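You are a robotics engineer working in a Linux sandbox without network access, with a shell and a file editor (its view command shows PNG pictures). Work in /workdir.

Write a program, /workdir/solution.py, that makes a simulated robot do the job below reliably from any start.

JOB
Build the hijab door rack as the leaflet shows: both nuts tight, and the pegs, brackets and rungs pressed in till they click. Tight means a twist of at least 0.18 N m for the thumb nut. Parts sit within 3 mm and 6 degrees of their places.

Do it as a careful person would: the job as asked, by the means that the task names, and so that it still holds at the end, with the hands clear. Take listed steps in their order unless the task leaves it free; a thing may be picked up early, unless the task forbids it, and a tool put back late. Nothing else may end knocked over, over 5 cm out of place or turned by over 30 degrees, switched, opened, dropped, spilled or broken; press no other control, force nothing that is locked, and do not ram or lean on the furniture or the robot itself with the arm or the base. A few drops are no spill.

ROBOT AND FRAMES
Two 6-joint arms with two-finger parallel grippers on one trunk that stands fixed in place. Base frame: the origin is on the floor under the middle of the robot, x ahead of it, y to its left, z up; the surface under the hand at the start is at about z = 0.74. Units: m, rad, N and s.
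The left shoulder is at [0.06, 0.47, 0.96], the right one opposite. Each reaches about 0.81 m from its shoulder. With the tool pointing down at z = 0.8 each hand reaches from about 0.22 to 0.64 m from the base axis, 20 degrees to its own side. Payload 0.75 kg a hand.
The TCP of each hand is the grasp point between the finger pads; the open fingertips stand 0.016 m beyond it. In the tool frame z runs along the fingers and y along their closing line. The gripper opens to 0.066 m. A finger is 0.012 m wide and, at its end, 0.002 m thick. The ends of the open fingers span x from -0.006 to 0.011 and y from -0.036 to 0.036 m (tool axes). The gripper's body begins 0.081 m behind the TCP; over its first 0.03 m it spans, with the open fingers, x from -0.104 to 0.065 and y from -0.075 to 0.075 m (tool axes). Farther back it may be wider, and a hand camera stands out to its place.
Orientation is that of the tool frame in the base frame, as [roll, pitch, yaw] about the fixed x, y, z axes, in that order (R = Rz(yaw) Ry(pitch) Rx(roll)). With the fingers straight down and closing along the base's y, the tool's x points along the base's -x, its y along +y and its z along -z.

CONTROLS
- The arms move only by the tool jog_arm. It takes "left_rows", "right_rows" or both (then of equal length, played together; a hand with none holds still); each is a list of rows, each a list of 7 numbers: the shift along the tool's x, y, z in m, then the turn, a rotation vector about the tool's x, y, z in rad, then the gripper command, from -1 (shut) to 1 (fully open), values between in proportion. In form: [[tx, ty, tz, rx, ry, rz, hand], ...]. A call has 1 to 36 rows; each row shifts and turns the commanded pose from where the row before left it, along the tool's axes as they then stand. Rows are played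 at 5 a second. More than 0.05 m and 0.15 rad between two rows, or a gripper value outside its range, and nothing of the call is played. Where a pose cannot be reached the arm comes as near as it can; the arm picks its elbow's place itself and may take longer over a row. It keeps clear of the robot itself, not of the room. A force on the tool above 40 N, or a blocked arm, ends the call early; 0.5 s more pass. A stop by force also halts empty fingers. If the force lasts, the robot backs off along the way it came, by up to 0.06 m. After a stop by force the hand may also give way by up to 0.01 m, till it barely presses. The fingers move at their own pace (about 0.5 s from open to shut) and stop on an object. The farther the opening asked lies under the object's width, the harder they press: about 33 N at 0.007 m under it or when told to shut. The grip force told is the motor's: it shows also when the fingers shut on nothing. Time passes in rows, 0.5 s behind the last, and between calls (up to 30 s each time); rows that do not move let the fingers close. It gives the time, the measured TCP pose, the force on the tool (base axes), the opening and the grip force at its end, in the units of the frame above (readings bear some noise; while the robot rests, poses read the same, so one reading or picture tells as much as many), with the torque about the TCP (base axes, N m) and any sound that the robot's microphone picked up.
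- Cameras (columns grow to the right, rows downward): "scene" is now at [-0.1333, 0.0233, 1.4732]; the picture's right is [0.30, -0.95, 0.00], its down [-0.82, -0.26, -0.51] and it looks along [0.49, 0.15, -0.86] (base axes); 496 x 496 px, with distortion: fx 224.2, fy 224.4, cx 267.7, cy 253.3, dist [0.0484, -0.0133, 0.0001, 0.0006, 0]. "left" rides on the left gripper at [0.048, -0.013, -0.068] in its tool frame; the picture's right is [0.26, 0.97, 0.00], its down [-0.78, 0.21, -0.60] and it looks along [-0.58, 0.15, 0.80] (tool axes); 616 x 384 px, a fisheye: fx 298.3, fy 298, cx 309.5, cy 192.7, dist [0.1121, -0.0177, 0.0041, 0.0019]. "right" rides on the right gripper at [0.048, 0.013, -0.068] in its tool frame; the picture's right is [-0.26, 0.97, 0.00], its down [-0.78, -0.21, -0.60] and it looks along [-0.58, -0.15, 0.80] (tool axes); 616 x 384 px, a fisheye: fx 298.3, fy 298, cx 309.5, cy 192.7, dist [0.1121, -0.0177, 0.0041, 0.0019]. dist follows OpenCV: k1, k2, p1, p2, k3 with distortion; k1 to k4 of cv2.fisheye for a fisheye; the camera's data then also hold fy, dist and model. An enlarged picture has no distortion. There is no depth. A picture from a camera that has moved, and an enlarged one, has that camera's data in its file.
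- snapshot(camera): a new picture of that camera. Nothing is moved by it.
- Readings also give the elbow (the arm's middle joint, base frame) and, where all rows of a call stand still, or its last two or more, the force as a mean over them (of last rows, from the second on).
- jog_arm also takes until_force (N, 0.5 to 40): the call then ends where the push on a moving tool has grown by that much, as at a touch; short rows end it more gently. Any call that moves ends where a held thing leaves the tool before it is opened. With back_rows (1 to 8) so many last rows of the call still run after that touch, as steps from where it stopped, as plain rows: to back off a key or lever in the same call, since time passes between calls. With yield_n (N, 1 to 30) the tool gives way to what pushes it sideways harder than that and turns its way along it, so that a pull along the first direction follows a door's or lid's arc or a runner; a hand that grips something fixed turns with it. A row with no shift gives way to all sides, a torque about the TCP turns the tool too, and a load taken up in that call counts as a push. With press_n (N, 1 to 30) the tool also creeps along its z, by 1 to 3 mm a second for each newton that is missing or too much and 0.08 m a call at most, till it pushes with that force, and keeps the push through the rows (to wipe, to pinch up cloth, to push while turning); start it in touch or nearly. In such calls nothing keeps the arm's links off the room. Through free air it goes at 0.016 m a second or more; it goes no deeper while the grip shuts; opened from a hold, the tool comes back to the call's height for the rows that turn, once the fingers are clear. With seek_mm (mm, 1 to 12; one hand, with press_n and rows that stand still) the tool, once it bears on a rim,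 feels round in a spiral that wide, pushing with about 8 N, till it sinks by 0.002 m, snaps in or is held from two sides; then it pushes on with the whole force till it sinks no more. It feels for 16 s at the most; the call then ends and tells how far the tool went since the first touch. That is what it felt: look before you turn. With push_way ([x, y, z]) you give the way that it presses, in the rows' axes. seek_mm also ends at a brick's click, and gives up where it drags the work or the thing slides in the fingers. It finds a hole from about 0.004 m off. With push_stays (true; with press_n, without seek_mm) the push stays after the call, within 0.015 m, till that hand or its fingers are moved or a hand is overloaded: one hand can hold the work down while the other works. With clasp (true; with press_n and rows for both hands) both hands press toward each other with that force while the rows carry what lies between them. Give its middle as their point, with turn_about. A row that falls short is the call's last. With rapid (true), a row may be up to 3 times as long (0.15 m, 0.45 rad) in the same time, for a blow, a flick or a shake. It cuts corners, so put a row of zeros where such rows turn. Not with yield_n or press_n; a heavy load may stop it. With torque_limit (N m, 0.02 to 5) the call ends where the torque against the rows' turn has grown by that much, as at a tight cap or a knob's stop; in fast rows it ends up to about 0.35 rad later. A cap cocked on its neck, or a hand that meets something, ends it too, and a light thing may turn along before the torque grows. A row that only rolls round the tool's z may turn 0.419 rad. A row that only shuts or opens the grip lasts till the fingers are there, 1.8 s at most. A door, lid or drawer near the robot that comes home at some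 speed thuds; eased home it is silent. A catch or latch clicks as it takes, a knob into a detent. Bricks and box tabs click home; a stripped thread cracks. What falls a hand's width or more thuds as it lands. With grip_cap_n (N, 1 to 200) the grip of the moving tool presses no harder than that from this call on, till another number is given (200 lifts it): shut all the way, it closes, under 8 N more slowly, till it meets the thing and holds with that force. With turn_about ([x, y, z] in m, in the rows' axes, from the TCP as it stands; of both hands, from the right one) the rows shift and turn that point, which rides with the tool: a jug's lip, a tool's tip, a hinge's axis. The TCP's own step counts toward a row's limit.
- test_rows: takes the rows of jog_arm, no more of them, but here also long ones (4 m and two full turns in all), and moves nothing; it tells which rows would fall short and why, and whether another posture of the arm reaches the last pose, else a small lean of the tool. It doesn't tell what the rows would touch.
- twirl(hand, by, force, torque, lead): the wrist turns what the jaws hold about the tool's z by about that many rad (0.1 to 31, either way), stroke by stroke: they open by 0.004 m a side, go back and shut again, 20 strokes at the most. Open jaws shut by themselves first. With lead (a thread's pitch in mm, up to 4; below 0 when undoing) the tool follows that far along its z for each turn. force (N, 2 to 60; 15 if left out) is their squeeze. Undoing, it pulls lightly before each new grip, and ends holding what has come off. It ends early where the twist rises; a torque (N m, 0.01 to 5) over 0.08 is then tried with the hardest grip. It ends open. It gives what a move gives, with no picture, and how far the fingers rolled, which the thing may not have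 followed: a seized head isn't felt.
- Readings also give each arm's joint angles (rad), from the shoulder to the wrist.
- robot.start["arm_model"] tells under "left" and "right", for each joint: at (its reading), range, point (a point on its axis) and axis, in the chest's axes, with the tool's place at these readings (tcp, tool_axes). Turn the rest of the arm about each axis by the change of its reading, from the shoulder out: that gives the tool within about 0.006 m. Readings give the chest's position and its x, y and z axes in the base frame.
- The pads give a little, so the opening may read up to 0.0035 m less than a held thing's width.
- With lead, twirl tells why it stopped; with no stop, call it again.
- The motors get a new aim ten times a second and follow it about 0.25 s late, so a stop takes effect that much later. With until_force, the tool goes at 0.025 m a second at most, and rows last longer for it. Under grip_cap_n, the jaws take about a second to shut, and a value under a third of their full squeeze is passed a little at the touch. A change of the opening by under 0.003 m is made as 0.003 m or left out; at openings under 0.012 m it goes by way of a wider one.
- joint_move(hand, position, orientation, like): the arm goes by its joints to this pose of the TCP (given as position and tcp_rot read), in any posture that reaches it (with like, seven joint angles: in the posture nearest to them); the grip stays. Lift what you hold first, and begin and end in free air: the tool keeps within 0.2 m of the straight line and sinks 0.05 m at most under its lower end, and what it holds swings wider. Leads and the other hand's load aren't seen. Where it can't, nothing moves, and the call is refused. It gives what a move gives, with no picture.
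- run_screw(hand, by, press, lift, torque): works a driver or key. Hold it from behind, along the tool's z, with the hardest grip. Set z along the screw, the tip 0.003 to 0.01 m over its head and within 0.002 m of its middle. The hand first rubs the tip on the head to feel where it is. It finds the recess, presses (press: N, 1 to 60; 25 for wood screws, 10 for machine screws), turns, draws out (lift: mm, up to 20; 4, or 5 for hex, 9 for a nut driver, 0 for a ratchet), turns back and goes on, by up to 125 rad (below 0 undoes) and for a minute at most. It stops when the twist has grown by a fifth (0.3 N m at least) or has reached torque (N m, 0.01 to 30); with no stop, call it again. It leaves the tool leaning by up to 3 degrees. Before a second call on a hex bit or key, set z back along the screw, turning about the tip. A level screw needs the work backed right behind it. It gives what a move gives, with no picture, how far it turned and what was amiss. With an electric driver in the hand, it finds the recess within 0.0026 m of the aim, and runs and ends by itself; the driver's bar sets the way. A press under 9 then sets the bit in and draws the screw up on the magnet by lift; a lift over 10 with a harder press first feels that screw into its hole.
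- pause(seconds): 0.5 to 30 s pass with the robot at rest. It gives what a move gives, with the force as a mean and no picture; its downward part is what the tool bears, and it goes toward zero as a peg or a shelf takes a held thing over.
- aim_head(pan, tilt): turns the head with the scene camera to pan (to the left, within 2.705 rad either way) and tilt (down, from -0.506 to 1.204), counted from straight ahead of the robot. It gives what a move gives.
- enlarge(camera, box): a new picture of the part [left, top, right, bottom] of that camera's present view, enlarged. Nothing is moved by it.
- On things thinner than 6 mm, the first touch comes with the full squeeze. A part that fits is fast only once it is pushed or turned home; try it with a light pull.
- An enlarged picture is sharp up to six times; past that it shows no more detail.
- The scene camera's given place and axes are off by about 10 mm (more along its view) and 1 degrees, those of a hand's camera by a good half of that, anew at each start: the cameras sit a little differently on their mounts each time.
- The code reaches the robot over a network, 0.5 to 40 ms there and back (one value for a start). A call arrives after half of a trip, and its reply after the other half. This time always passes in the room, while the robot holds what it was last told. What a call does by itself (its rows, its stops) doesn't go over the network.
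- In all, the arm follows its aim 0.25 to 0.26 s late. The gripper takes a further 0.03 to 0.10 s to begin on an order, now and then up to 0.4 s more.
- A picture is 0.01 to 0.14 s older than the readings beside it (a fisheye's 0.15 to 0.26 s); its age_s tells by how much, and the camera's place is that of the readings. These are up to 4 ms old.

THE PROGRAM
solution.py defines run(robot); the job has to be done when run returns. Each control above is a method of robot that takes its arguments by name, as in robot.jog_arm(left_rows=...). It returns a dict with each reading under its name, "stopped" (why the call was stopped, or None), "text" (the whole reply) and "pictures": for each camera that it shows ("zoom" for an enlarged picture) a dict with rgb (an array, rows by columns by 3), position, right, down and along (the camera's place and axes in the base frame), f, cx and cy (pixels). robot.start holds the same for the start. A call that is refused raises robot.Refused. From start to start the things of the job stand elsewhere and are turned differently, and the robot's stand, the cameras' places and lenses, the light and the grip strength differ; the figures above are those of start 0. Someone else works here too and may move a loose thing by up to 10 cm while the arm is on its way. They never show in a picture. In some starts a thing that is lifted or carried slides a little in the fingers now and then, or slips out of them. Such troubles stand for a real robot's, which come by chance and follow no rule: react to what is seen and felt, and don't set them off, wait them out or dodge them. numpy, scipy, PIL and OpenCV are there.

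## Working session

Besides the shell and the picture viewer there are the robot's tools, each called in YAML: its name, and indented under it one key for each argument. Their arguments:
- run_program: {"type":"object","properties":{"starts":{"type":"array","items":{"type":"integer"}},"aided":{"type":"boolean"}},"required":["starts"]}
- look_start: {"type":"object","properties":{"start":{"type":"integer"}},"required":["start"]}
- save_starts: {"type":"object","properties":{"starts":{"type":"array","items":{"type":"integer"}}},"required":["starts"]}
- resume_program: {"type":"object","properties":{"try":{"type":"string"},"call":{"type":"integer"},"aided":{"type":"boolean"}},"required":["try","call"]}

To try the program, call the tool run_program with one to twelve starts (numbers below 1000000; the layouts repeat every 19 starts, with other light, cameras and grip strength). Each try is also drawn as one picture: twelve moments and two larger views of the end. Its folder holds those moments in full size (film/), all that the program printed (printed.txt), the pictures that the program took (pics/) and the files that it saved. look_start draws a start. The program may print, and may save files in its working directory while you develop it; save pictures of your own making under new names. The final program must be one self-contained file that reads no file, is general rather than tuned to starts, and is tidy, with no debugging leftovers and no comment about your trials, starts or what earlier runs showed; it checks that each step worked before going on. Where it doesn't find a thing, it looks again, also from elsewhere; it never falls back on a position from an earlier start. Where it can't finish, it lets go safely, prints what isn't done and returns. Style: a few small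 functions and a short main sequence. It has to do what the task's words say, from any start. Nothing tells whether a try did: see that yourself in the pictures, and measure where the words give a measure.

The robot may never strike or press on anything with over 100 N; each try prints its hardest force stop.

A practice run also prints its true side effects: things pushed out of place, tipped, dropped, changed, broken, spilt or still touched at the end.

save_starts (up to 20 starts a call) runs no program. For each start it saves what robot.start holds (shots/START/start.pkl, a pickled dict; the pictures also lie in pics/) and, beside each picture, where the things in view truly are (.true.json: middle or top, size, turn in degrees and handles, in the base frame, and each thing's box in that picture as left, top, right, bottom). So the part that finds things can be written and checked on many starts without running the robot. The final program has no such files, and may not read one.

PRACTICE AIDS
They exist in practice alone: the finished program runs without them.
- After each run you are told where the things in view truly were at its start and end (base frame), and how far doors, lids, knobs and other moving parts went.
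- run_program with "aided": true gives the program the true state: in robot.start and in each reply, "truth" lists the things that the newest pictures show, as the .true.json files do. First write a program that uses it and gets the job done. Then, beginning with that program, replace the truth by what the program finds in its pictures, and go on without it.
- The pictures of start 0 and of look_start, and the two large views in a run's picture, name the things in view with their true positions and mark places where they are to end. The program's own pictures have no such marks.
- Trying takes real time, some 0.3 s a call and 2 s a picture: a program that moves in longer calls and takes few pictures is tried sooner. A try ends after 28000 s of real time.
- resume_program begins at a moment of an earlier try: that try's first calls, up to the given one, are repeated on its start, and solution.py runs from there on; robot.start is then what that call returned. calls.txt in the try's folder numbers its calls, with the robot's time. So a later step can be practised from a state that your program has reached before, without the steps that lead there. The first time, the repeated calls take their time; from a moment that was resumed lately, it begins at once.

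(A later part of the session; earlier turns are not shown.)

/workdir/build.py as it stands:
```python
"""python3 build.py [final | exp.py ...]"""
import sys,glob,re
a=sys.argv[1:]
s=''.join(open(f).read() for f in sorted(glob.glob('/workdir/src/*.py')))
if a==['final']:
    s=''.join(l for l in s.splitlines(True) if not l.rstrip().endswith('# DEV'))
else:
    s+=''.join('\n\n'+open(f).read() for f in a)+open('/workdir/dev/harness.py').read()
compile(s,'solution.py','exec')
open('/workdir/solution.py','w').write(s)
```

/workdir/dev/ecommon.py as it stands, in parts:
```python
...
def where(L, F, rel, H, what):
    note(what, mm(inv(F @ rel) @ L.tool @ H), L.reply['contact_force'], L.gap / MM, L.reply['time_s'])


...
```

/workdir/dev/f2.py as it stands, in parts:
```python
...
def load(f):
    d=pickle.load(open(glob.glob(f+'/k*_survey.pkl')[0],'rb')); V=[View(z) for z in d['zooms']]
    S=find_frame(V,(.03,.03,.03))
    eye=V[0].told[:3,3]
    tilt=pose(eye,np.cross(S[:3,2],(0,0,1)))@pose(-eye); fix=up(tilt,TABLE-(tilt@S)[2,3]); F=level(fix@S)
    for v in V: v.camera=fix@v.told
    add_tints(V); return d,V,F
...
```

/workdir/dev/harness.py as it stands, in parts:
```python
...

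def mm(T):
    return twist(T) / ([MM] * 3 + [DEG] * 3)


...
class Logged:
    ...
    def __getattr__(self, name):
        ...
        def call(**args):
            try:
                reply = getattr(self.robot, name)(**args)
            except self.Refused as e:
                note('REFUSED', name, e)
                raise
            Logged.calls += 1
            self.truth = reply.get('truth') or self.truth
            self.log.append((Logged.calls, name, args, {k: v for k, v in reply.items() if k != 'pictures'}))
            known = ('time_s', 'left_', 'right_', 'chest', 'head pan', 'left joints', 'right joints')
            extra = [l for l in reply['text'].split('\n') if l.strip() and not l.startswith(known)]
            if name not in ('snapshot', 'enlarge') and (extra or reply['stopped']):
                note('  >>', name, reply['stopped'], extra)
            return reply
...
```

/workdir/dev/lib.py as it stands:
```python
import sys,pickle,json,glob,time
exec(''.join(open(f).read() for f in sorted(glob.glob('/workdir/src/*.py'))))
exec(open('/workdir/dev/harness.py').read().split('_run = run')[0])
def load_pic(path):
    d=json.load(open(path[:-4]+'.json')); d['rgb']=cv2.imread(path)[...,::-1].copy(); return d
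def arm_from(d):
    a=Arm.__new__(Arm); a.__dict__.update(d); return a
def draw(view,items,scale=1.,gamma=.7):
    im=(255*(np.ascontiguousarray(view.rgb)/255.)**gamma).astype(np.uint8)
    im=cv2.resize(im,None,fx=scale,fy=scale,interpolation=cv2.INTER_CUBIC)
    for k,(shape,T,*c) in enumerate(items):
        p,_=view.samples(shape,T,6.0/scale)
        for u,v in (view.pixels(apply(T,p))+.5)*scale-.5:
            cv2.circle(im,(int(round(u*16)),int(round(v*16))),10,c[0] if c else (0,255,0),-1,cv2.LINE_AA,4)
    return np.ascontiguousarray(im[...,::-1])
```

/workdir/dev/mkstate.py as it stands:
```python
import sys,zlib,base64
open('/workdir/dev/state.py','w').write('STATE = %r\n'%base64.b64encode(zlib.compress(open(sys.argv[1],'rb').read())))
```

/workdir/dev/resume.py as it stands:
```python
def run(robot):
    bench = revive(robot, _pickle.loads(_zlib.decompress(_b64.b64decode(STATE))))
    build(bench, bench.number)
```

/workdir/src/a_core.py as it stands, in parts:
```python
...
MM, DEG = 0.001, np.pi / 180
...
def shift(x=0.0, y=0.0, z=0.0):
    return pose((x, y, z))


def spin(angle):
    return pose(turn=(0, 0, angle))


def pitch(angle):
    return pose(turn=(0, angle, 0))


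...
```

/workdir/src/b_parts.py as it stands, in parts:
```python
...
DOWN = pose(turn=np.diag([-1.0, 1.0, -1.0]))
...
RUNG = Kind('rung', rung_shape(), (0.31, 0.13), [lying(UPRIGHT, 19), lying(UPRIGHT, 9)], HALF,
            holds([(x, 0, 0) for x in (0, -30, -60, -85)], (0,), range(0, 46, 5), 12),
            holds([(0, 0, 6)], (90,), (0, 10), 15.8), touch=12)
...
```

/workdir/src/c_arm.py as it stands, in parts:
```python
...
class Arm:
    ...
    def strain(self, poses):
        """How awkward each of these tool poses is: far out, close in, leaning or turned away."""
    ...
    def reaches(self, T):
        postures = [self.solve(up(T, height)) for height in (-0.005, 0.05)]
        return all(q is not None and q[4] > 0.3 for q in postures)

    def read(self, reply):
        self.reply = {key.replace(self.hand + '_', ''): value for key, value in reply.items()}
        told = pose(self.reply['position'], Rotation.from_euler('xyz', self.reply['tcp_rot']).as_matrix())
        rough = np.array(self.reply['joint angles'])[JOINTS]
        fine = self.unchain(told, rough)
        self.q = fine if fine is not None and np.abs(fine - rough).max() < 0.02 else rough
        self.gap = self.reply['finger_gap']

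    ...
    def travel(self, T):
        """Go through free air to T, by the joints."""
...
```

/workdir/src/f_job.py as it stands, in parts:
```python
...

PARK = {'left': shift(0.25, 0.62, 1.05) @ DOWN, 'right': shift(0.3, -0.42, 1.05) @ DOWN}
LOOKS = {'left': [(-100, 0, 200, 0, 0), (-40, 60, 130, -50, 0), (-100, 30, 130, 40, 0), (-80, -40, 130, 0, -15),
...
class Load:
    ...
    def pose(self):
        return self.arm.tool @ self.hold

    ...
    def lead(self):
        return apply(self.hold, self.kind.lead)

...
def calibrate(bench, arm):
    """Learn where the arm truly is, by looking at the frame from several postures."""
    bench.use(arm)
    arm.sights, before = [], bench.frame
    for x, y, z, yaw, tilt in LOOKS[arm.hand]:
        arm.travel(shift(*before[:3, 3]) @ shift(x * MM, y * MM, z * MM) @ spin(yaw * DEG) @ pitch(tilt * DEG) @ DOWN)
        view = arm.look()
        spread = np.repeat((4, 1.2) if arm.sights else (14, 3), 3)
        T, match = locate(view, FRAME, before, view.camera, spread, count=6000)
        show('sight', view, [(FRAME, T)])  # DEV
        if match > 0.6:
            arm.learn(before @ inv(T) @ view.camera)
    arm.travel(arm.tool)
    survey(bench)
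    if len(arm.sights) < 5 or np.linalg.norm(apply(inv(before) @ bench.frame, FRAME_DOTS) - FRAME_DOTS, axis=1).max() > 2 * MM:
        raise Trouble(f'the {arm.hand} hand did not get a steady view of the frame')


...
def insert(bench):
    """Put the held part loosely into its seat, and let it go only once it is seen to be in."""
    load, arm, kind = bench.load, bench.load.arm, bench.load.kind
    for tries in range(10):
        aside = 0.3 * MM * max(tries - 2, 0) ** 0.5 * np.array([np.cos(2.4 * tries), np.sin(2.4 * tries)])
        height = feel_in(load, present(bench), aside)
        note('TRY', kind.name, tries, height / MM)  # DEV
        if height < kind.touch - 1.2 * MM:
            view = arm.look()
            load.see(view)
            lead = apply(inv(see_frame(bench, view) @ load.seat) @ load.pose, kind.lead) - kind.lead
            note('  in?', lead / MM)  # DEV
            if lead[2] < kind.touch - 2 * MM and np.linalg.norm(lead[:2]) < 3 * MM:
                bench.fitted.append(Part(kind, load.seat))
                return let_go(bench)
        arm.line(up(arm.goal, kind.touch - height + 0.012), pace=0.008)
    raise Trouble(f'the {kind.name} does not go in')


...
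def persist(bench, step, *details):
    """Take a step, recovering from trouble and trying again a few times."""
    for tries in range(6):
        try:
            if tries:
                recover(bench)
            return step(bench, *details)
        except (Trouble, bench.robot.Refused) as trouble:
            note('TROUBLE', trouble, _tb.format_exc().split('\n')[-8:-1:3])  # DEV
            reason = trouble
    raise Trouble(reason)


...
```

View /tmp/o.png

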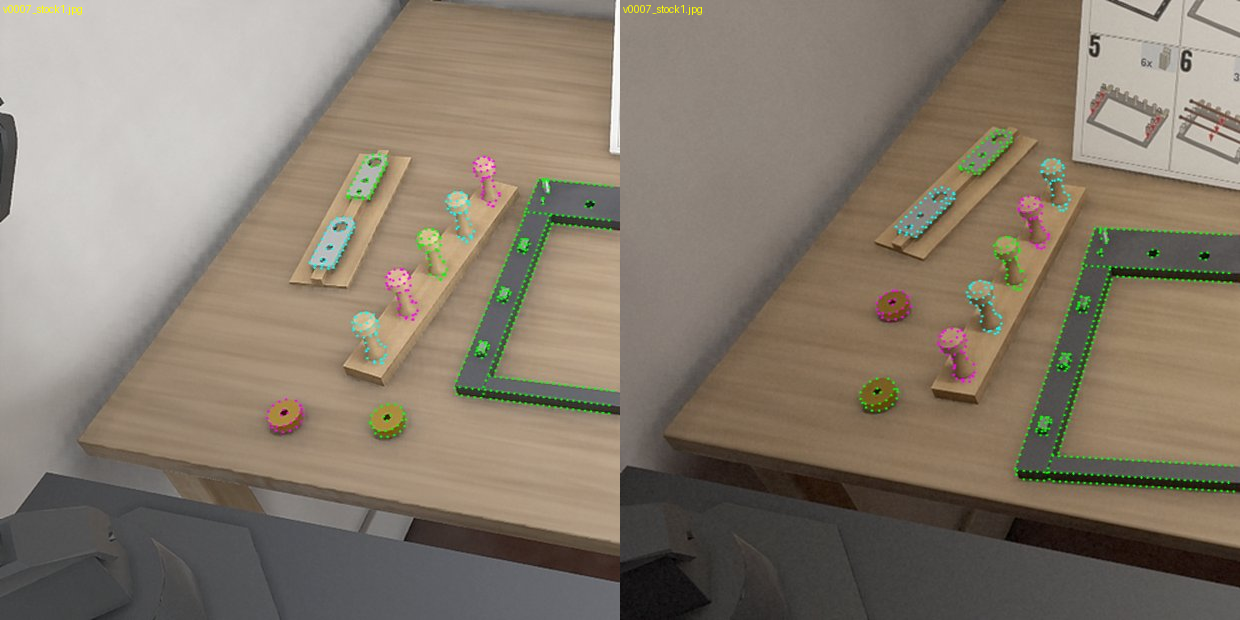

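```bash
cd /workdir; python3 - <<'E'
import re
def sub(f,a,b,n=1):
    s=open(f).read(); assert s.count(a)>=1,(f,a); open(f,'w').write(s.replace(a,b) if n==0 else s.replace(a,b,n))
sub('dev/harness.py',"'right joints')","'right joints', 'stops so far', 'stopped in')")
sub('dev/harness.py',"def mm(T):","def where(e):\n    return '/'.join(f.name for f in _tb.extract_tb(e.__traceback__)[1:])\n\n\ndef mm(T):")
sub('src/b_parts.py',"(0, -30, -60, -85)","(0, -30, -60)")
J='src/f_job.py'
sub(J,"shift(0.25, 0.62, 1.05)","shift(0.25, 0.5, 1.05)")
sub(J,"_tb.format_exc().split('\\n')[-8:-1:3]","where(trouble)")
sub(J,"np.linalg.norm(lead[:2]) < 3 * MM","np.linalg.norm(lead[:2]) < 7 * MM")
sub(J,"""        arm.travel(shift(*before[:3, 3]) @ shift(x * MM, y * MM, z * MM) @ spin(yaw * DEG) @ pitch(tilt * DEG) @ DOWN)
""","""        arm.travel(arm.nearer(pose(before[:3, 3] + np.multiply((x, y, z), MM)) @ spin(yaw * DEG) @ pitch(tilt * DEG) @ DOWN))
""")
sub('src/c_arm.py',"""    def read(self, reply):""","""    def nearer(self, T):
        \"\"\"T, drawn as far toward the shoulder as it takes to reach it.\"\"\"
        poses = (pose((self.points[1] - T[:3, 3]) * (part, part, 0)) @ T for part in np.arange(0, 0.5, 0.02))
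        return next((S for S in poses if self.strain(S[None])[0] < 12 and self.reaches(S)), T)

    def read(self, reply):""")
E
python3 dev/mock.py 3 4 & python3 dev/mock.py 12 17; wait
```

```text
12 24s [0.38 0.25] [0.39 0.22] ok plL0/0 plL1/10 brL1/15 SR5/35 brL1/0 SR2/20 brL1/5 brR4/25 brR2/15 brR1/10 ruL3/15 ruL7/30 ruR5/30
3 32s [0.36 0.22] [0.39 0.22] ok plL0/0 plL1/10 SR4/30 brL1/0 SR2/20 brL0/0 SR2/20 brL0/5 brR4/30 brR2/15 brR1/10 ruL3/20 ruL7/30 ruR5/30
17 31s [0.36 0.23] [0.39 0.23] ok plL0/0 plL1/10 SR3/25 brL0/0 SR3/25 brL0/0 SR2/25 brL0/5 brL5/35 brR2/20 brR1/10 ruL1/10 ruL4/20 ruR6/35
4 30s [0.37 0.23] [0.39 0.23] ok plL0/0 plL1/10 brL3/15 SR3/25 brL0/0 SR3/25 brL0/5 SR3/20 brL0/0 brR2/20 brR1/15 ruL5/25 SL9/40 ruL1/0 ruR6/35
```

```bash
cd /workdir; python3 dev/mkstate.py runs/034_start0/k1127_state15.pkl; python3 build.py dev/state.py dev/resume.py
```

```text
(no output)
```

resume_program:
  try: "runs/034_start0"
  call: 1127

```text
start 0: the program ran to its end; ended at 1575 s after 168 calls; force stops 0; side effects: none; picture: runs/035_start0/film.png
truly, at the start (base frame, m): rack frame middle [0.501, 0.216, 0.755], turned -87.0 degrees; hanging plate middle [0.499, 0.559, 0.755], turned -85.0 degrees; hanging plate middle [0.596, 0.568, 0.755], turned -85.0 degrees; rung bracket middle [0.448, -0.211, 0.761], turned -89.0 degrees; rung bracket middle [0.359, -0.174, 0.761], turned -100.0 degrees; rung bracket middle [0.494, -0.184, 0.761], turned -83.0 degrees; rung bracket middle [0.483, -0.146, 0.761], turned -86.0 degrees; rung bracket middle [0.612, -0.178, 0.761], turned -90.0 degrees; rung bracket middle [0.554, -0.183, 0.761], turned -98.0 degrees; rung middle [0.455, -0.009, 0.759], turned 1.0 degrees; rung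 middle [0.456, -0.057, 0.759], turned 1.0 degrees; rung middle [0.456, -0.105, 0.759], turned 1.0 degrees; scarf peg middle [0.379, 0.457, 0.773], turned 82.0 degrees; scarf peg middle [0.432, 0.45, 0.773], turned 82.0 degrees; scarf peg middle [0.486, 0.442, 0.773], turned 82.0 degrees; scarf peg middle [0.539, 0.435, 0.773], turned 82.0 degrees
truly, at the end (base frame, m): rack frame middle [0.387, 0.202, 0.755], turned -89.0 degrees; hanging plate middle [0.515, 0.052, 0.756], turned -94.0 degrees; hanging plate middle [0.513, 0.353, 0.756], turned -90.0 degrees; rung bracket middle [0.293, 0.051, 0.775], turned -89.0 degrees; rung bracket middle [0.423, 0.053, 0.775], turned -89.0 degrees; rung bracket middle [0.291, 0.351, 0.775], turned -90.0 degrees; rung bracket middle [0.358, 0.052, 0.775], turned -88.0 degrees; rung bracket middle [0.421, 0.353, 0.775], turned 91.0 degrees; rung bracket middle [0.356, 0.352, 0.775], turned 92.0 degrees; rung middle [0.422, 0.203, 0.786], turned -89.0 degrees; rung middle [0.357, 0.202, 0.786], turned -89.0 degrees; rung middle [0.292, 0.201, 0.786], turned 90.0 degrees; scarf peg middle [0.491, 0.303, 0.774], turned 57.0 degrees; scarf peg middle [0.492, 0.253, 0.773], turned 50.0 degrees; scarf peg middle [0.492, 0.203, 0.773], turned 56.0 degrees; scarf peg middle [0.492, 0.153, 0.773], turned 55.0 degrees
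```

```bash
cd /workdir; grep -vE "locate" runs/035_start0/notes.txt | cut -c1-200
```

```text
[1127] FETCH rung left 1.87 [ 0.47 -0.    0.76] [0.43 0.21 0.79] 10.00
[1135]   land 1.59 [-0.32 -0.97  3.41]
[1137] gripped 10.50 12.00 [ 0.59  0.11  1.37 -0.06  0.59 -0.52]
[1145]   land 2.90 [0.23 0.02 2.1 ]
[1147]   feel 10.66 [-0.17 -0.23  6.55]
[1148]   feel 6.55 [-0.3  -0.61  2.33]
[1149]   feel 2.33 [-0.45 -0.03  0.69]
[1150] TRY rung 0 0.76
[1152]   in? [-0.94  0.65  2.17]
[1157] lies rung 0.80 [ 0.42  0.67 -1.86 -1.02  0.69  0.24]
[1161]   land 2.66 [-0.68  1.59  2.33]
[1164]   land 3.44 [ 0.75 -0.15  4.56]
[1166]   press 8 [-1.8, 2.8, 13.4] [-0.88  0.81  0.1 ] 791.55
[1167]   press 13 [-1.6, 1.9, 20.1] [-1.38  1.09  0.28] 791.27
[1168]   >> jog_arm None ['heard: snap']
[1168]   press 18 [-2.2, 3.1, 23.8] [-1.38  0.99  0.1 ] 791.17
[1173] lies rung 0.79 [-0.6   0.37 -1.33 -1.08  0.43  0.19]
[1173] DONE 15 rung 1415.70
[1173] FETCH rung left 6.07 [ 0.47 -0.05  0.76] [0.37 0.21 0.79] 25.00
[1181]   land 3.84 [-0.54  2.53 -1.84]
[1186]   land 0.21 [-0.01 -0.47  1.79]
[1188] gripped 10.50 12.00 [ 0.02 -0.16  0.53 -0.16  0.06 -0.43]
[1197]   land 2.50 [ 1.19 -0.34  2.5 ]
[1202]   land 1.92 [-1.41  0.38  0.08]
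[1206]   land 3.51 [-0.04  0.01  1.49]
[1208]   feel 10.16 [-1.68 -1.02  7.39]
[1209]   feel 7.39 [-1.81 -0.84  6.97]
[1211] TRY rung 0 -0.05
[1213]   in? [1.11 0.61 0.43]
[1218] lies rung 0.86 [-0.21  0.59 -1.2  -0.42  0.36  0.23]
[1222]   land 3.37 [0.52 0.24 1.63]
[1224]   press 8 [-2.7, 2.3, 12.9] [-0.69  0.69  0.12] 791.50
[1225]   press 13 [0.8, 1.1, 18.3] [-0.72  0.66  0.12] 791.38
[1226]   press 18 [-0.7, 2.4, 18.8] [-0.69  0.59 -0.02] 791.40
[1227]   >> jog_arm None ['heard: snap']
[1227]   press 23 [-1.2, 1.8, 23.1] [-0.72  0.46  0.02] 791.38
[1232] lies rung 0.86 [-0.27  0.5  -0.99 -0.4   0.4   0.2 ]
[1232] DONE 16 rung 1489.00
[1232] FETCH rung right 4.14 [ 0.47 -0.1   0.76] [0.31 0.21 0.79] 30.00
[1242]   land 0.45 [ 0.07  1.65 -1.45]
[1247]   land 0.66 [0.31 1.25 1.34]
[1249] gripped 10.50 12.00 [-1.56 -0.43 -0.64  0.12 -0.26 -0.18]
[1256]   land 3.92 [0.59 1.61 4.08]
[1260]   land 0.58 [0.74 1.13 4.42]
[1263]   land 4.00 [1.97 1.34 4.  ]
[1268]   land 3.85 [-0.04  0.19 -1.85]
[1270]   feel 7.27 [-4.04 -1.6   0.64]
[1271] TRY rung 0 0.79
[1273]   in? [-4.57 -0.3   0.29]
[1279] lies rung 0.88 [ 2.14 -0.8  -2.26  1.69 -0.27 -0.05]
[1283]   land 3.02 [-0.09  0.04  1.98]
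[1285]   press 8 [0.6, -1.1, 10.0] [-0.34  0.44  0.1 ] 791.66
[1286]   press 13 [1.8, -1.1, 12.3] [-0.24  0.44  0.1 ] 791.56
[1287]   press 18 [0.2, 1.1, 16.8] [-0.24  0.44 -0.  ] 791.56
[1288]   press 23 [-0.5, 1.9, 20.5] [-0.24  0.44  0.  ] 791.55
[1289]   >> jog_arm None ['heard: snap']
[1289]   press 28 [0.4, 0.9, 23.7] [-0.24  0.34  0.  ] 791.55
[1294] lies rung 0.89 [ 1.22 -1.4  -1.22 -1.56 -0.22  0.21]
[1294] DONE 17 rung 1569.50
```

View /workdir/runs/035_start0/film.png

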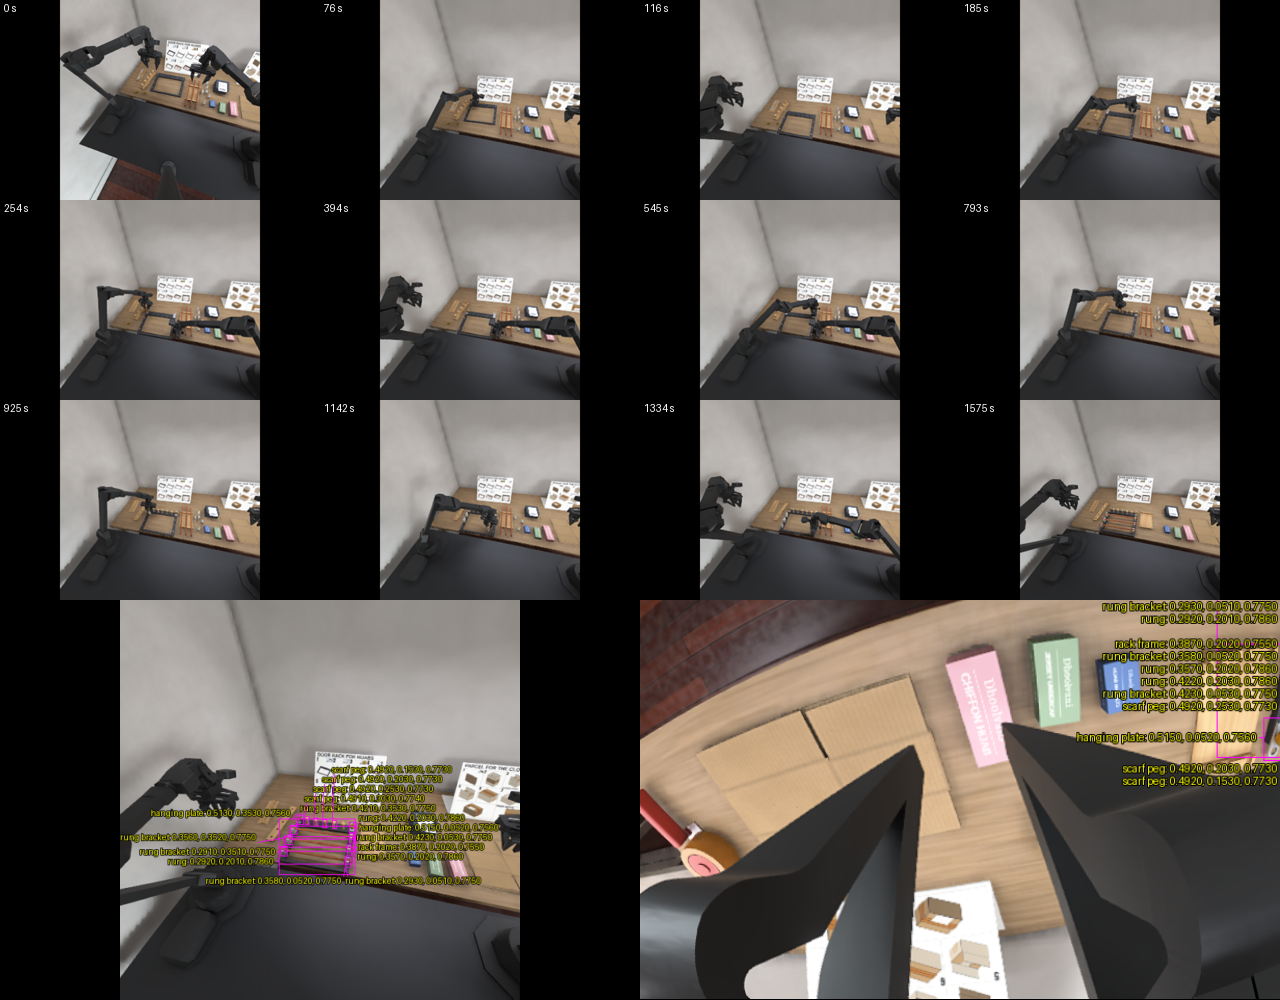

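```bash
cd /workdir; python3 - <<'E'
import pickle,numpy as np
L=pickle.load(open('runs/034_start0/log.pkl','rb'))
last=None
for n,name,args,r in L:
    if 100<n<480 and r.get('truth'):
        t=[(x['name'][:6],x['centre'],x['yaw'],x['tilt']) for x in r['truth'] if x['name'] in('hanging plate','rack frame') or 'nut' in x['name']]
        if t!=last: print(n,name,t)
        last=t
for n,name,args,r in L:
    if 432<n<452: print(n,name,r.get('left_position'),r.get('left_contact_force'),r.get('left_ft_torque'),r.get('left_finger_gap'),r.get('left_tcp_rot'))
E
```

```text
101 jog_arm [('rack f', [0.358, 0.217, 0.755], -89.0, 0), ('hangin', [0.498, 0.559, 0.755], -85.0, 0), ('hangin', [0.486, 0.368, 0.78], -90.0, 1)]
102 jog_arm [('rack f', [0.358, 0.217, 0.755], -89.0, 0), ('hangin', [0.498, 0.559, 0.755], -85.0, 0), ('hangin', [0.484, 0.369, 0.776], -90.0, 1)]
103 jog_arm [('rack f', [0.358, 0.217, 0.755], -89.0, 0), ('hangin', [0.498, 0.559, 0.755], -85.0, 0), ('hangin', [0.484, 0.369, 0.773], -90.0, 1)]
104 jog_arm [('rack f', [0.358, 0.217, 0.755], -89.0, 0), ('hangin', [0.498, 0.559, 0.755], -85.0, 0), ('hangin', [0.485, 0.368, 0.785], -90.0, 1)]
105 jog_arm [('rack f', [0.358, 0.217, 0.755], -89.0, 0), ('hangin', [0.498, 0.559, 0.755], -85.0, 0), ('hangin', [0.485, 0.367, 0.781], -90.0, 1)]
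106 jog_arm [('rack f', [0.358, 0.217, 0.755], -89.0, 0), ('hangin', [0.498, 0.559, 0.755], -85.0, 0), ('hangin', [0.487, 0.369, 0.779], -90.0, 1)]
107 jog_arm [('rack f', [0.358, 0.217, 0.755], -89.0, 0), ('hangin', [0.498, 0.559, 0.755], -85.0, 0), ('hangin', [0.486, 0.368, 0.775], -90.0, 1)]
108 jog_arm [('rack f', [0.358, 0.217, 0.755], -89.0, 0), ('hangin', [0.498, 0.559, 0.755], -85.0, 0), ('hangin', [0.485, 0.368, 0.772], -90.0, 1)]
109 jog_arm [('rack f', [0.358, 0.217, 0.755], -89.0, 0), ('hangin', [0.498, 0.559, 0.755], -85.0, 0), ('hangin', [0.485, 0.368, 0.767], -90.0, 1)]
110 jog_arm [('rack f', [0.358, 0.217, 0.755], -89.0, 0), ('hangin', [0.498, 0.559, 0.755], -85.0, 0), ('hangin', [0.484, 0.369, 0.764], -90.0, 1)]
111 jog_arm [('rack f', [0.358, 0.217, 0.755], -89.0, 0), ('hangin', [0.498, 0.559, 0.755], -85.0, 0), ('hangin', [0.484, 0.369, 0.76], -90.0, 1)]
112 jog_arm [('rack f', [0.358, 0.217, 0.755], -89.0, 0), ('hangin', [0.498, 0.559, 0.755], -85.0, 0), ('hangin', [0.484, 0.369, 0.757], -90.0, 1)]
114 pause [('rack f', [0.358, 0.217, 0.755], -89.0, 0), ('hangin', [0.498, 0.559, 0.755], -85.0, 0), ('hangin', [0.484, 0.368, 0.757], -90.0, 1)]
116 jog_arm [('rack f', [0.358, 0.217, 0.755], -90.0, 0), ('hangin', [0.498, 0.559, 0.755], -85.0, 0), ('hangin', [0.485, 0.367, 0.756], -90.0, 0)]
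117 jog_arm [('rack f', [0.358, 0.217, 0.755], -90.0, 0), ('hangin', [0.498, 0.559, 0.755], -85.0, 0), ('hangin', [0.484, 0.367, 0.756], -90.0, 0)]
135 jog_arm [('rack f', [0.358, 0.217, 0.755], -90.0, 0), ('hangin', [0.5, 0.559, 0.755], -85.0, 1), ('hangin', [0.484, 0.367, 0.756], -90.0, 0)]
136 jog_arm [('rack f', [0.358, 0.217, 0.755], -90.0, 0), ('hangin', [0.5, 0.559, 0.781], -85.0, 1), ('hangin', [0.484, 0.367, 0.756], -90.0, 0)]
137 jog_arm [('rack f', [0.358, 0.217, 0.755], -90.0, 0), ('hangin', [0.501, 0.092, 0.792], -90.0, 1), ('hangin', [0.484, 0.367, 0.756], -90.0, 0)]
138 pause [('rack f', [0.358, 0.217, 0.755], -90.0, 0), ('hangin', [0.501, 0.092, 0.791], -90.0, 1), ('hangin', [0.484, 0.367, 0.756], -90.0, 0)]
140 jog_arm [('rack f', [0.358, 0.217, 0.755], -90.0, 0), ('hangin', [0.482, 0.066, 0.784], -90.0, 0), ('hangin', [0.484, 0.367, 0.756], -90.0, 0)]
141 jog_arm [('rack f', [0.358, 0.217, 0.755], -90.0, 0), ('hangin', [0.484, 0.065, 0.782], -90.0, 0), ('hangin', [0.484, 0.367, 0.756], -90.0, 0)]
142 jog_arm [('rack f', [0.358, 0.217, 0.755], -90.0, 0), ('hangin', [0.486, 0.067, 0.779], -90.0, 1), ('hangin', [0.484, 0.367, 0.756], -90.0, 0)]
143 jog_arm [('rack f', [0.358, 0.217, 0.755], -90.0, 0), ('hangin', [0.486, 0.068, 0.775], -90.0, 1), ('hangin', [0.484, 0.367, 0.756], -90.0, 0)]
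144 jog_arm [('rack f', [0.358, 0.217, 0.755], -90.0, 0), ('hangin', [0.486, 0.067, 0.77], -90.0, 1), ('hangin', [0.484, 0.367, 0.756], -90.0, 0)]
145 jog_arm [('rack f', [0.358, 0.217, 0.755], -90.0, 0), ('hangin', [0.485, 0.068, 0.763], -90.0, 1), ('hangin', [0.484, 0.367, 0.756], -90.0, 0)]
146 jog_arm [('rack f', [0.358, 0.217, 0.755], -90.0, 0), ('hangin', [0.485, 0.068, 0.758], -90.0, 1), ('hangin', [0.484, 0.368, 0.756], -90.0, 0)]
147 jog_arm [('rack f', [0.358, 0.217, 0.755], -90.0, 0), ('hangin', [0.486, 0.067, 0.758], -90.0, 1), ('hangin', [0.484, 0.368, 0.756], -90.0, 0)]
150 jog_arm [('rack f', [0.358, 0.216, 0.755], -90.0, 0), ('hangin', [0.486, 0.067, 0.756], -90.0, 0), ('hangin', [0.485, 0.367, 0.756], -90.0, 0)]
180 jog_arm [('rack f', [0.357, 0.216, 0.755], -89.0, 0), ('hangin', [0.486, 0.068, 0.756], -90.0, 0), ('hangin', [0.483, 0.368, 0.756], -90.0, 0)]
184 jog_arm [('rack f', [0.357, 0.216, 0.755], -89.0, 0), ('hangin', [0.486, 0.068, 0.756], -90.0, 0), ('hangin', [0.484, 0.368, 0.756], -90.0, 0)]
206 jog_arm [('rack f', [0.357, 0.216, 0.755], -89.0, 0), ('hangin', [0.486, 0.068, 0.756], -90.0, 0), ('hangin', [0.483, 0.367, 0.756], -90.0, 0)]
209 jog_arm [('rack f', [0.357, 0.216, 0.755], -90.0, 0), ('hangin', [0.486, 0.068, 0.756], -90.0, 0), ('hangin', [0.484, 0.367, 0.756], -90.0, 0)]
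210 jog_arm [('rack f', [0.358, 0.216, 0.755], -90.0, 0), ('hangin', [0.486, 0.067, 0.756], -90.0, 0), ('hangin', [0.484, 0.367, 0.757], -90.0, 0)]
211 jog_arm [('rack f', [0.358, 0.216, 0.755], -90.0, 0), ('hangin', [0.486, 0.067, 0.756], -90.0, 0), ('hangin', [0.484, 0.367, 0.756], -90.0, 0)]
218 jog_arm [('rack f', [0.357, 0.217, 0.755], -89.0, 0), ('hangin', [0.486, 0.068, 0.756], -90.0, 0), ('hangin', [0.483, 0.368, 0.756], -90.0, 0)]
219 jog_arm [('rack f', [0.358, 0.216, 0.755], -90.0, 0), ('hangin', [0.486, 0.068, 0.756], -90.0, 0), ('hangin', [0.484, 0.367, 0.756], -90.0, 0)]
235 jog_arm [('rack f', [0.357, 0.216, 0.755], -89.0, 0), ('hangin', [0.486, 0.068, 0.756], -90.0, 0), ('hangin', [0.483, 0.367, 0.756], -90.0, 0)]
236 jog_arm [('rack f', [0.357, 0.216, 0.755], -89.0, 0), ('hangin', [0.486, 0.068, 0.756], -90.0, 0), ('hangin', [0.483, 0.368, 0.756], -90.0, 0)]
243 jog_arm [('rack f', [0.357, 0.217, 0.755], -89.0, 0), ('hangin', [0.486, 0.068, 0.756], -90.0, 0), ('hangin', [0.482, 0.368, 0.756], -90.0, 0)]
252 jog_arm [('rack f', [0.356, 0.217, 0.755], -89.0, 0), ('hangin', [0.486, 0.069, 0.756], -90.0, 0), ('hangin', [0.482, 0.368, 0.756], -90.0, 0)]
253 jog_arm [('rack f', [0.357, 0.216, 0.756], -89.0, 0), ('hangin', [0.486, 0.068, 0.756], -90.0, 0), ('hangin', [0.482, 0.368, 0.757], -90.0, 0)]
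254 jog_arm [('rack f', [0.357, 0.216, 0.755], -89.0, 0), ('hangin', [0.486, 0.068, 0.756], -90.0, 0), ('hangin', [0.482, 0.368, 0.756], -90.0, 0)]
262 jog_arm [('rack f', [0.357, 0.216, 0.755], -89.0, 0), ('hangin', [0.486, 0.068, 0.756], -90.0, 0), ('hangin', [0.483, 0.368, 0.756], -90.0, 0)]
263 jog_arm [('rack f', [0.357, 0.216, 0.755], -89.0, 0), ('hangin', [0.486, 0.068, 0.756], -90.0, 0), ('hangin', [0.482, 0.368, 0.756], -90.0, 0)]
266 jog_arm [('rack f', [0.357, 0.217, 0.755], -89.0, 0), ('hangin', [0.486, 0.068, 0.756], -90.0, 0), ('hangin', [0.482, 0.368, 0.756], -90.0, 0)]
267 jog_arm [('rack f', [0.356, 0.217, 0.755], -89.0, 0), ('hangin', [0.486, 0.068, 0.756], -90.0, 0), ('hangin', [0.482, 0.368, 0.756], -90.0, 0)]
268 jog_arm [('rack f', [0.356, 0.217, 0.755], -89.0, 0), ('hangin', [0.486, 0.069, 0.756], -90.0, 0), ('hangin', [0.482, 0.368, 0.756], -90.0, 0)]
270 jog_arm [('rack f', [0.356, 0.217, 0.755], -89.0, 0), ('hangin', [0.486, 0.069, 0.756], -89.0, 0), ('hangin', [0.481, 0.368, 0.756], -90.0, 0)]
271 jog_arm [('rack f', [0.356, 0.217, 0.755], -89.0, 0), ('hangin', [0.486, 0.069, 0.756], -89.0, 0), ('hangin', [0.481, 0.369, 0.756], -89.0, 0)]
272 jog_arm [('rack f', [0.356, 0.217, 0.755], -89.0, 0), ('hangin', [0.486, 0.07, 0.756], -89.0, 0), ('hangin', [0.48, 0.369, 0.756], -89.0, 0)]
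273 jog_arm [('rack f', [0.356, 0.217, 0.755], -89.0, 0), ('hangin', [0.486, 0.069, 0.756], -89.0, 0), ('hangin', [0.481, 0.369, 0.756], -89.0, 0)]
279 jog_arm [('rack f', [0.356, 0.217, 0.755], -89.0, 0), ('hangin', [0.486, 0.069, 0.756], -89.0, 0), ('hangin', [0.481, 0.368, 0.756], -90.0, 0)]
280 jog_arm [('rack f', [0.356, 0.217, 0.755], -89.0, 0), ('hangin', [0.486, 0.069, 0.756], -90.0, 0), ('hangin', [0.482, 0.368, 0.756], -90.0, 0)]
290 jog_arm [('rack f', [0.356, 0.217, 0.755], -89.0, 0), ('hangin', [0.486, 0.069, 0.756], -89.0, 0), ('hangin', [0.482, 0.369, 0.756], -90.0, 0)]
291 jog_arm [('rack f', [0.356, 0.217, 0.755], -89.0, 0), ('hangin', [0.486, 0.069, 0.756], -90.0, 0), ('hangin', [0.482, 0.369, 0.756], -90.0, 0)]
294 jog_arm [('rack f', [0.356, 0.217, 0.755], -89.0, 0), ('hangin', [0.486, 0.069, 0.756], -90.0, 0), ('hangin', [0.482, 0.368, 0.756], -90.0, 0)]
299 jog_arm [('rack f', [0.356, 0.217, 0.755], -89.0, 0), ('hangin', [0.486, 0.069, 0.756], -90.0, 0), ('hangin', [0.482, 0.369, 0.756], -90.0, 0)]
306 jog_arm [('rack f', [0.356, 0.217, 0.755], -89.0, 0), ('hangin', [0.486, 0.069, 0.756], -90.0, 0), ('hangin', [0.482, 0.368, 0.756], -90.0, 0)]
331 jog_arm [('rack f', [0.356, 0.217, 0.755], -89.0, 0), ('hangin', [0.486, 0.069, 0.756], -89.0, 0), ('hangin', [0.482, 0.369, 0.756], -90.0, 0)]
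332 jog_arm [('rack f', [0.357, 0.217, 0.755], -89.0, 0), ('hangin', [0.486, 0.069, 0.756], -89.0, 0), ('hangin', [0.482, 0.368, 0.756], -90.0, 0)]
333 pause [('rack f', [0.357, 0.217, 0.755], -89.0, 0), ('hangin', [0.486, 0.069, 0.756], -89.0, 0), ('hangin', [0.482, 0.368, 0.756], -89.0, 0)]
363 jog_arm [('rack f', [0.356, 0.217, 0.755], -89.0, 0), ('hangin', [0.486, 0.069, 0.756], -89.0, 0), ('hangin', [0.481, 0.369, 0.756], -89.0, 0)]
375 jog_arm [('rack f', [0.355, 0.217, 0.755], -89.0, 0), ('hangin', [0.486, 0.07, 0.756], -89.0, 0), ('hangin', [0.479, 0.37, 0.756], -89.0, 0)]
376 jog_arm [('rack f', [0.353, 0.218, 0.755], -88.0, 0), ('hangin', [0.485, 0.072, 0.756], -89.0, 0), ('hangin', [0.476, 0.372, 0.756], -89.0, 0)]
385 jog_arm [('rack f', [0.352, 0.219, 0.755], -88.0, 0), ('hangin', [0.485, 0.074, 0.756], -88.0, 0), ('hangin', [0.474, 0.373, 0.756], -88.0, 0)]
395 jog_arm [('rack f', [0.352, 0.219, 0.755], -88.0, 0), ('hangin', [0.485, 0.074, 0.756], -88.0, 0), ('hangin', [0.474, 0.374, 0.756], -88.0, 0)]
396 jog_arm [('rack f', [0.352, 0.219, 0.755], -87.0, 0), ('hangin', [0.485, 0.075, 0.756], -88.0, 0), ('hangin', [0.472, 0.374, 0.756], -88.0, 0)]
403 jog_arm [('rack f', [0.351, 0.22, 0.755], -87.0, 0), ('hangin', [0.485, 0.075, 0.756], -88.0, 0), ('hangin', [0.472, 0.375, 0.756], -88.0, 0)]
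404 jog_arm [('rack f', [0.351, 0.22, 0.755], -87.0, 0), ('hangin', [0.484, 0.076, 0.757], -88.0, 0), ('hangin', [0.471, 0.375, 0.757], -88.0, 0)]
405 jog_arm [('rack f', [0.351, 0.22, 0.755], -87.0, 0), ('hangin', [0.484, 0.076, 0.756], -88.0, 0), ('hangin', [0.471, 0.375, 0.756], -88.0, 0)]
412 jog_arm [('rack f', [0.35, 0.22, 0.755], -87.0, 0), ('hangin', [0.484, 0.078, 0.756], -86.0, 0), ('hangin', [0.469, 0.376, 0.756], -87.0, 0)]
413 jog_arm [('rack f', [0.35, 0.22, 0.755], -87.0, 0), ('hangin', [0.484, 0.078, 0.756], -86.0, 0), ('hangin', [0.47, 0.376, 0.756], -87.0, 0)]
415 pause [('rack f', [0.35, 0.22, 0.755], -87.0, 0), ('hangin', [0.484, 0.078, 0.756], -86.0, 0), ('hangin', [0.469, 0.376, 0.756], -87.0, 0)]
419 jog_arm [('rack f', [0.349, 0.221, 0.755], -87.0, 0), ('hangin', [0.484, 0.079, 0.756], -86.0, 0), ('hangin', [0.468, 0.377, 0.756], -87.0, 0)]
420 jog_arm [('rack f', [0.349, 0.221, 0.756], -87.0, 1), ('hangin', [0.484, 0.08, 0.758], -86.0, 1), ('hangin', [0.468, 0.378, 0.758], -87.0, 1)]
421 jog_arm [('rack f', [0.349, 0.221, 0.756], -87.0, 0), ('hangin', [0.484, 0.08, 0.758], -86.0, 0), ('hangin', [0.468, 0.378, 0.758], -87.0, 0)]
422 jog_arm [('rack f', [0.349, 0.221, 0.756], -87.0, 0), ('hangin', [0.484, 0.077, 0.758], -90.0, 0), ('hangin', [0.468, 0.378, 0.758], -87.0, 0)]
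423 jog_arm [('rack f', [0.349, 0.221, 0.756], -87.0, 0), ('hangin', [0.484, 0.077, 0.757], -90.0, 0), ('hangin', [0.468, 0.377, 0.757], -87.0, 0)]
424 jog_arm [('rack f', [0.35, 0.221, 0.755], -87.0, 0), ('hangin', [0.484, 0.077, 0.757], -90.0, 0), ('hangin', [0.468, 0.377, 0.757], -87.0, 0)]
425 jog_arm [('rack f', [0.349, 0.221, 0.755], -87.0, 0), ('hangin', [0.484, 0.077, 0.756], -90.0, 0), ('hangin', [0.468, 0.377, 0.756], -87.0, 0)]
428 jog_arm [('rack f', [0.349, 0.221, 0.755], -87.0, 0), ('hangin', [0.484, 0.077, 0.756], -91.0, 0), ('hangin', [0.468, 0.377, 0.756], -87.0, 0)]
430 jog_arm [('rack f', [0.35, 0.221, 0.755], -87.0, 0), ('hangin', [0.484, 0.077, 0.756], -91.0, 0), ('hangin', [0.468, 0.377, 0.756], -87.0, 0)]
432 pause [('rack f', [0.349, 0.221, 0.755], -87.0, 0), ('hangin', [0.484, 0.077, 0.756], -91.0, 0), ('hangin', [0.468, 0.377, 0.756], -87.0, 0)]
437 jog_arm [('rack f', [0.349, 0.221, 0.755], -87.0, 0), ('hangin', [0.484, 0.078, 0.756], -91.0, 0), ('hangin', [0.467, 0.378, 0.756], -87.0, 0)]
438 jog_arm [('rack f', [0.348, 0.221, 0.755], -86.0, 0), ('hangin', [0.484, 0.078, 0.756], -90.0, 0), ('hangin', [0.466, 0.379, 0.756], -87.0, 0)]
439 jog_arm [('rack f', [0.348, 0.221, 0.755], -86.0, 0), ('hangin', [0.484, 0.079, 0.756], -90.0, 0), ('hangin', [0.466, 0.379, 0.756], -87.0, 0)]
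442 jog_arm [('rack f', [0.348, 0.222, 0.755], -86.0, 0), ('hangin', [0.484, 0.079, 0.756], -90.0, 0), ('hangin', [0.466, 0.379, 0.756], -87.0, 0)]
447 jog_arm [('rack f', [0.348, 0.222, 0.756], -86.0, 0), ('hangin', [0.484, 0.079, 0.757], -90.0, 0), ('hangin', [0.466, 0.379, 0.757], -87.0, 0)]
448 jog_arm [('rack f', [0.348, 0.222, 0.755], -86.0, 0), ('hangin', [0.484, 0.079, 0.756], -90.0, 0), ('hangin', [0.466, 0.379, 0.756], -87.0, 0)]
465 jog_arm [('rack f', [0.39, 0.204, 0.755], -90.0, 0), ('hangin', [0.516, 0.052, 0.756], -94.0, 0), ('hangin', [0.519, 0.353, 0.756], -91.0, 0)]
466 jog_arm [('rack f', [0.39, 0.204, 0.755], -90.0, 0), ('hangin', [0.516, 0.051, 0.756], -94.0, 0), ('hangin', [0.519, 0.352, 0.756], -91.0, 0)]
433 snapshot None None None None None
434 jog_arm [0.4776, 0.0759, 0.7757] [5.0, -4.1, -1.5] [0.01, -0.08, -0.07] 0.042 [-3.089, 0.021, -1.136]
435 jog_arm [0.4777, 0.075, 0.7755] [5.2, -5.2, -0.9] [0.05, -0.01, 0.01] 0.042 [-3.09, 0.016, -1.135]
436 jog_arm [0.4771, 0.0764, 0.7756] [2.0, -3.1, -2.0] [-0.05, -0.01, 0.06] 0.042 [-3.091, 0.025, -1.134]
437 jog_arm [0.4771, 0.0769, 0.7752] [-1.4, 0.8, 0.0] [-0.08, -0.17, 0.09] 0.0252 [-3.089, 0.023, -1.136]
438 jog_arm [0.4771, 0.0777, 0.7751] [-0.1, -0.3, -0.8] [-0.08, -0.19, 0.07] 0.0252 [-3.094, 0.035, -1.338]
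439 jog_arm [0.477, 0.0777, 0.7752] [1.5, -1.7, -1.0] [-0.02, -0.08, 0.08] 0.0252 [-3.103, 0.046, -1.543]
440 jog_arm [0.477, 0.0777, 0.7752] [-0.8, -0.4, -1.5] [-0.03, -0.11, 0.1] 0.0252 [-3.114, 0.052, -1.756]
441 jog_arm [0.477, 0.0777, 0.7752] [-2.6, 2.5, -0.8] [-0.19, -0.19, 0.12] 0.0252 [-3.124, 0.057, -1.969]
442 jog_arm [0.4769, 0.0778, 0.7754] [-2.2, 1.7, -0.2] [-0.23, -0.21, 0.17] 0.0252 [-3.138, 0.059, -2.17]
443 jog_arm [0.4769, 0.0778, 0.7754] [-1.4, 0.6, -0.4] [-0.14, -0.1, 0.32] 0.0252 [3.133, 0.058, -2.377]
444 jog_arm [0.4768, 0.0778, 0.7751] [6.4, -7.0, -1.1] [0.25, 0.06, 0.39] 0.0252 [3.13, 0.056, -2.447]
445 jog_arm [0.4768, 0.0778, 0.7751] [3.5, -4.9, -0.2] [0.11, 0.08, 0.32] 0.0252 [3.128, 0.054, -2.513]
446 jog_arm [0.4767, 0.0779, 0.7752] [4.3, -5.3, 0.1] [0.15, 0.14, 0.39] 0.0252 [3.122, 0.052, -2.578]
447 jog_arm [0.4764, 0.0778, 0.7765] [-0.1, -3.4, -0.7] [0.1, 0.04, 0.55] 0.0252 [3.117, 0.049, -2.651]
448 jog_arm [0.4773, 0.0781, 0.7766] [1.2, -1.5, -0.8] [0.03, 0.07, 0.09] 0.0423 [3.117, 0.054, -2.665]
449 jog_arm [0.4782, 0.078, 0.8119] [0.0, 0.2, -1.9] [-0.09, -0.01, 0.07] 0.0423 [3.117, 0.056, -2.662]
450 pause [0.4783, 0.078, 0.8124] [-0.4, -0.4, -2.4] [-0.09, -0.01, 0.07] 0.0423 [3.117, 0.058, -2.662]
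451 snapshot None None None None None
```

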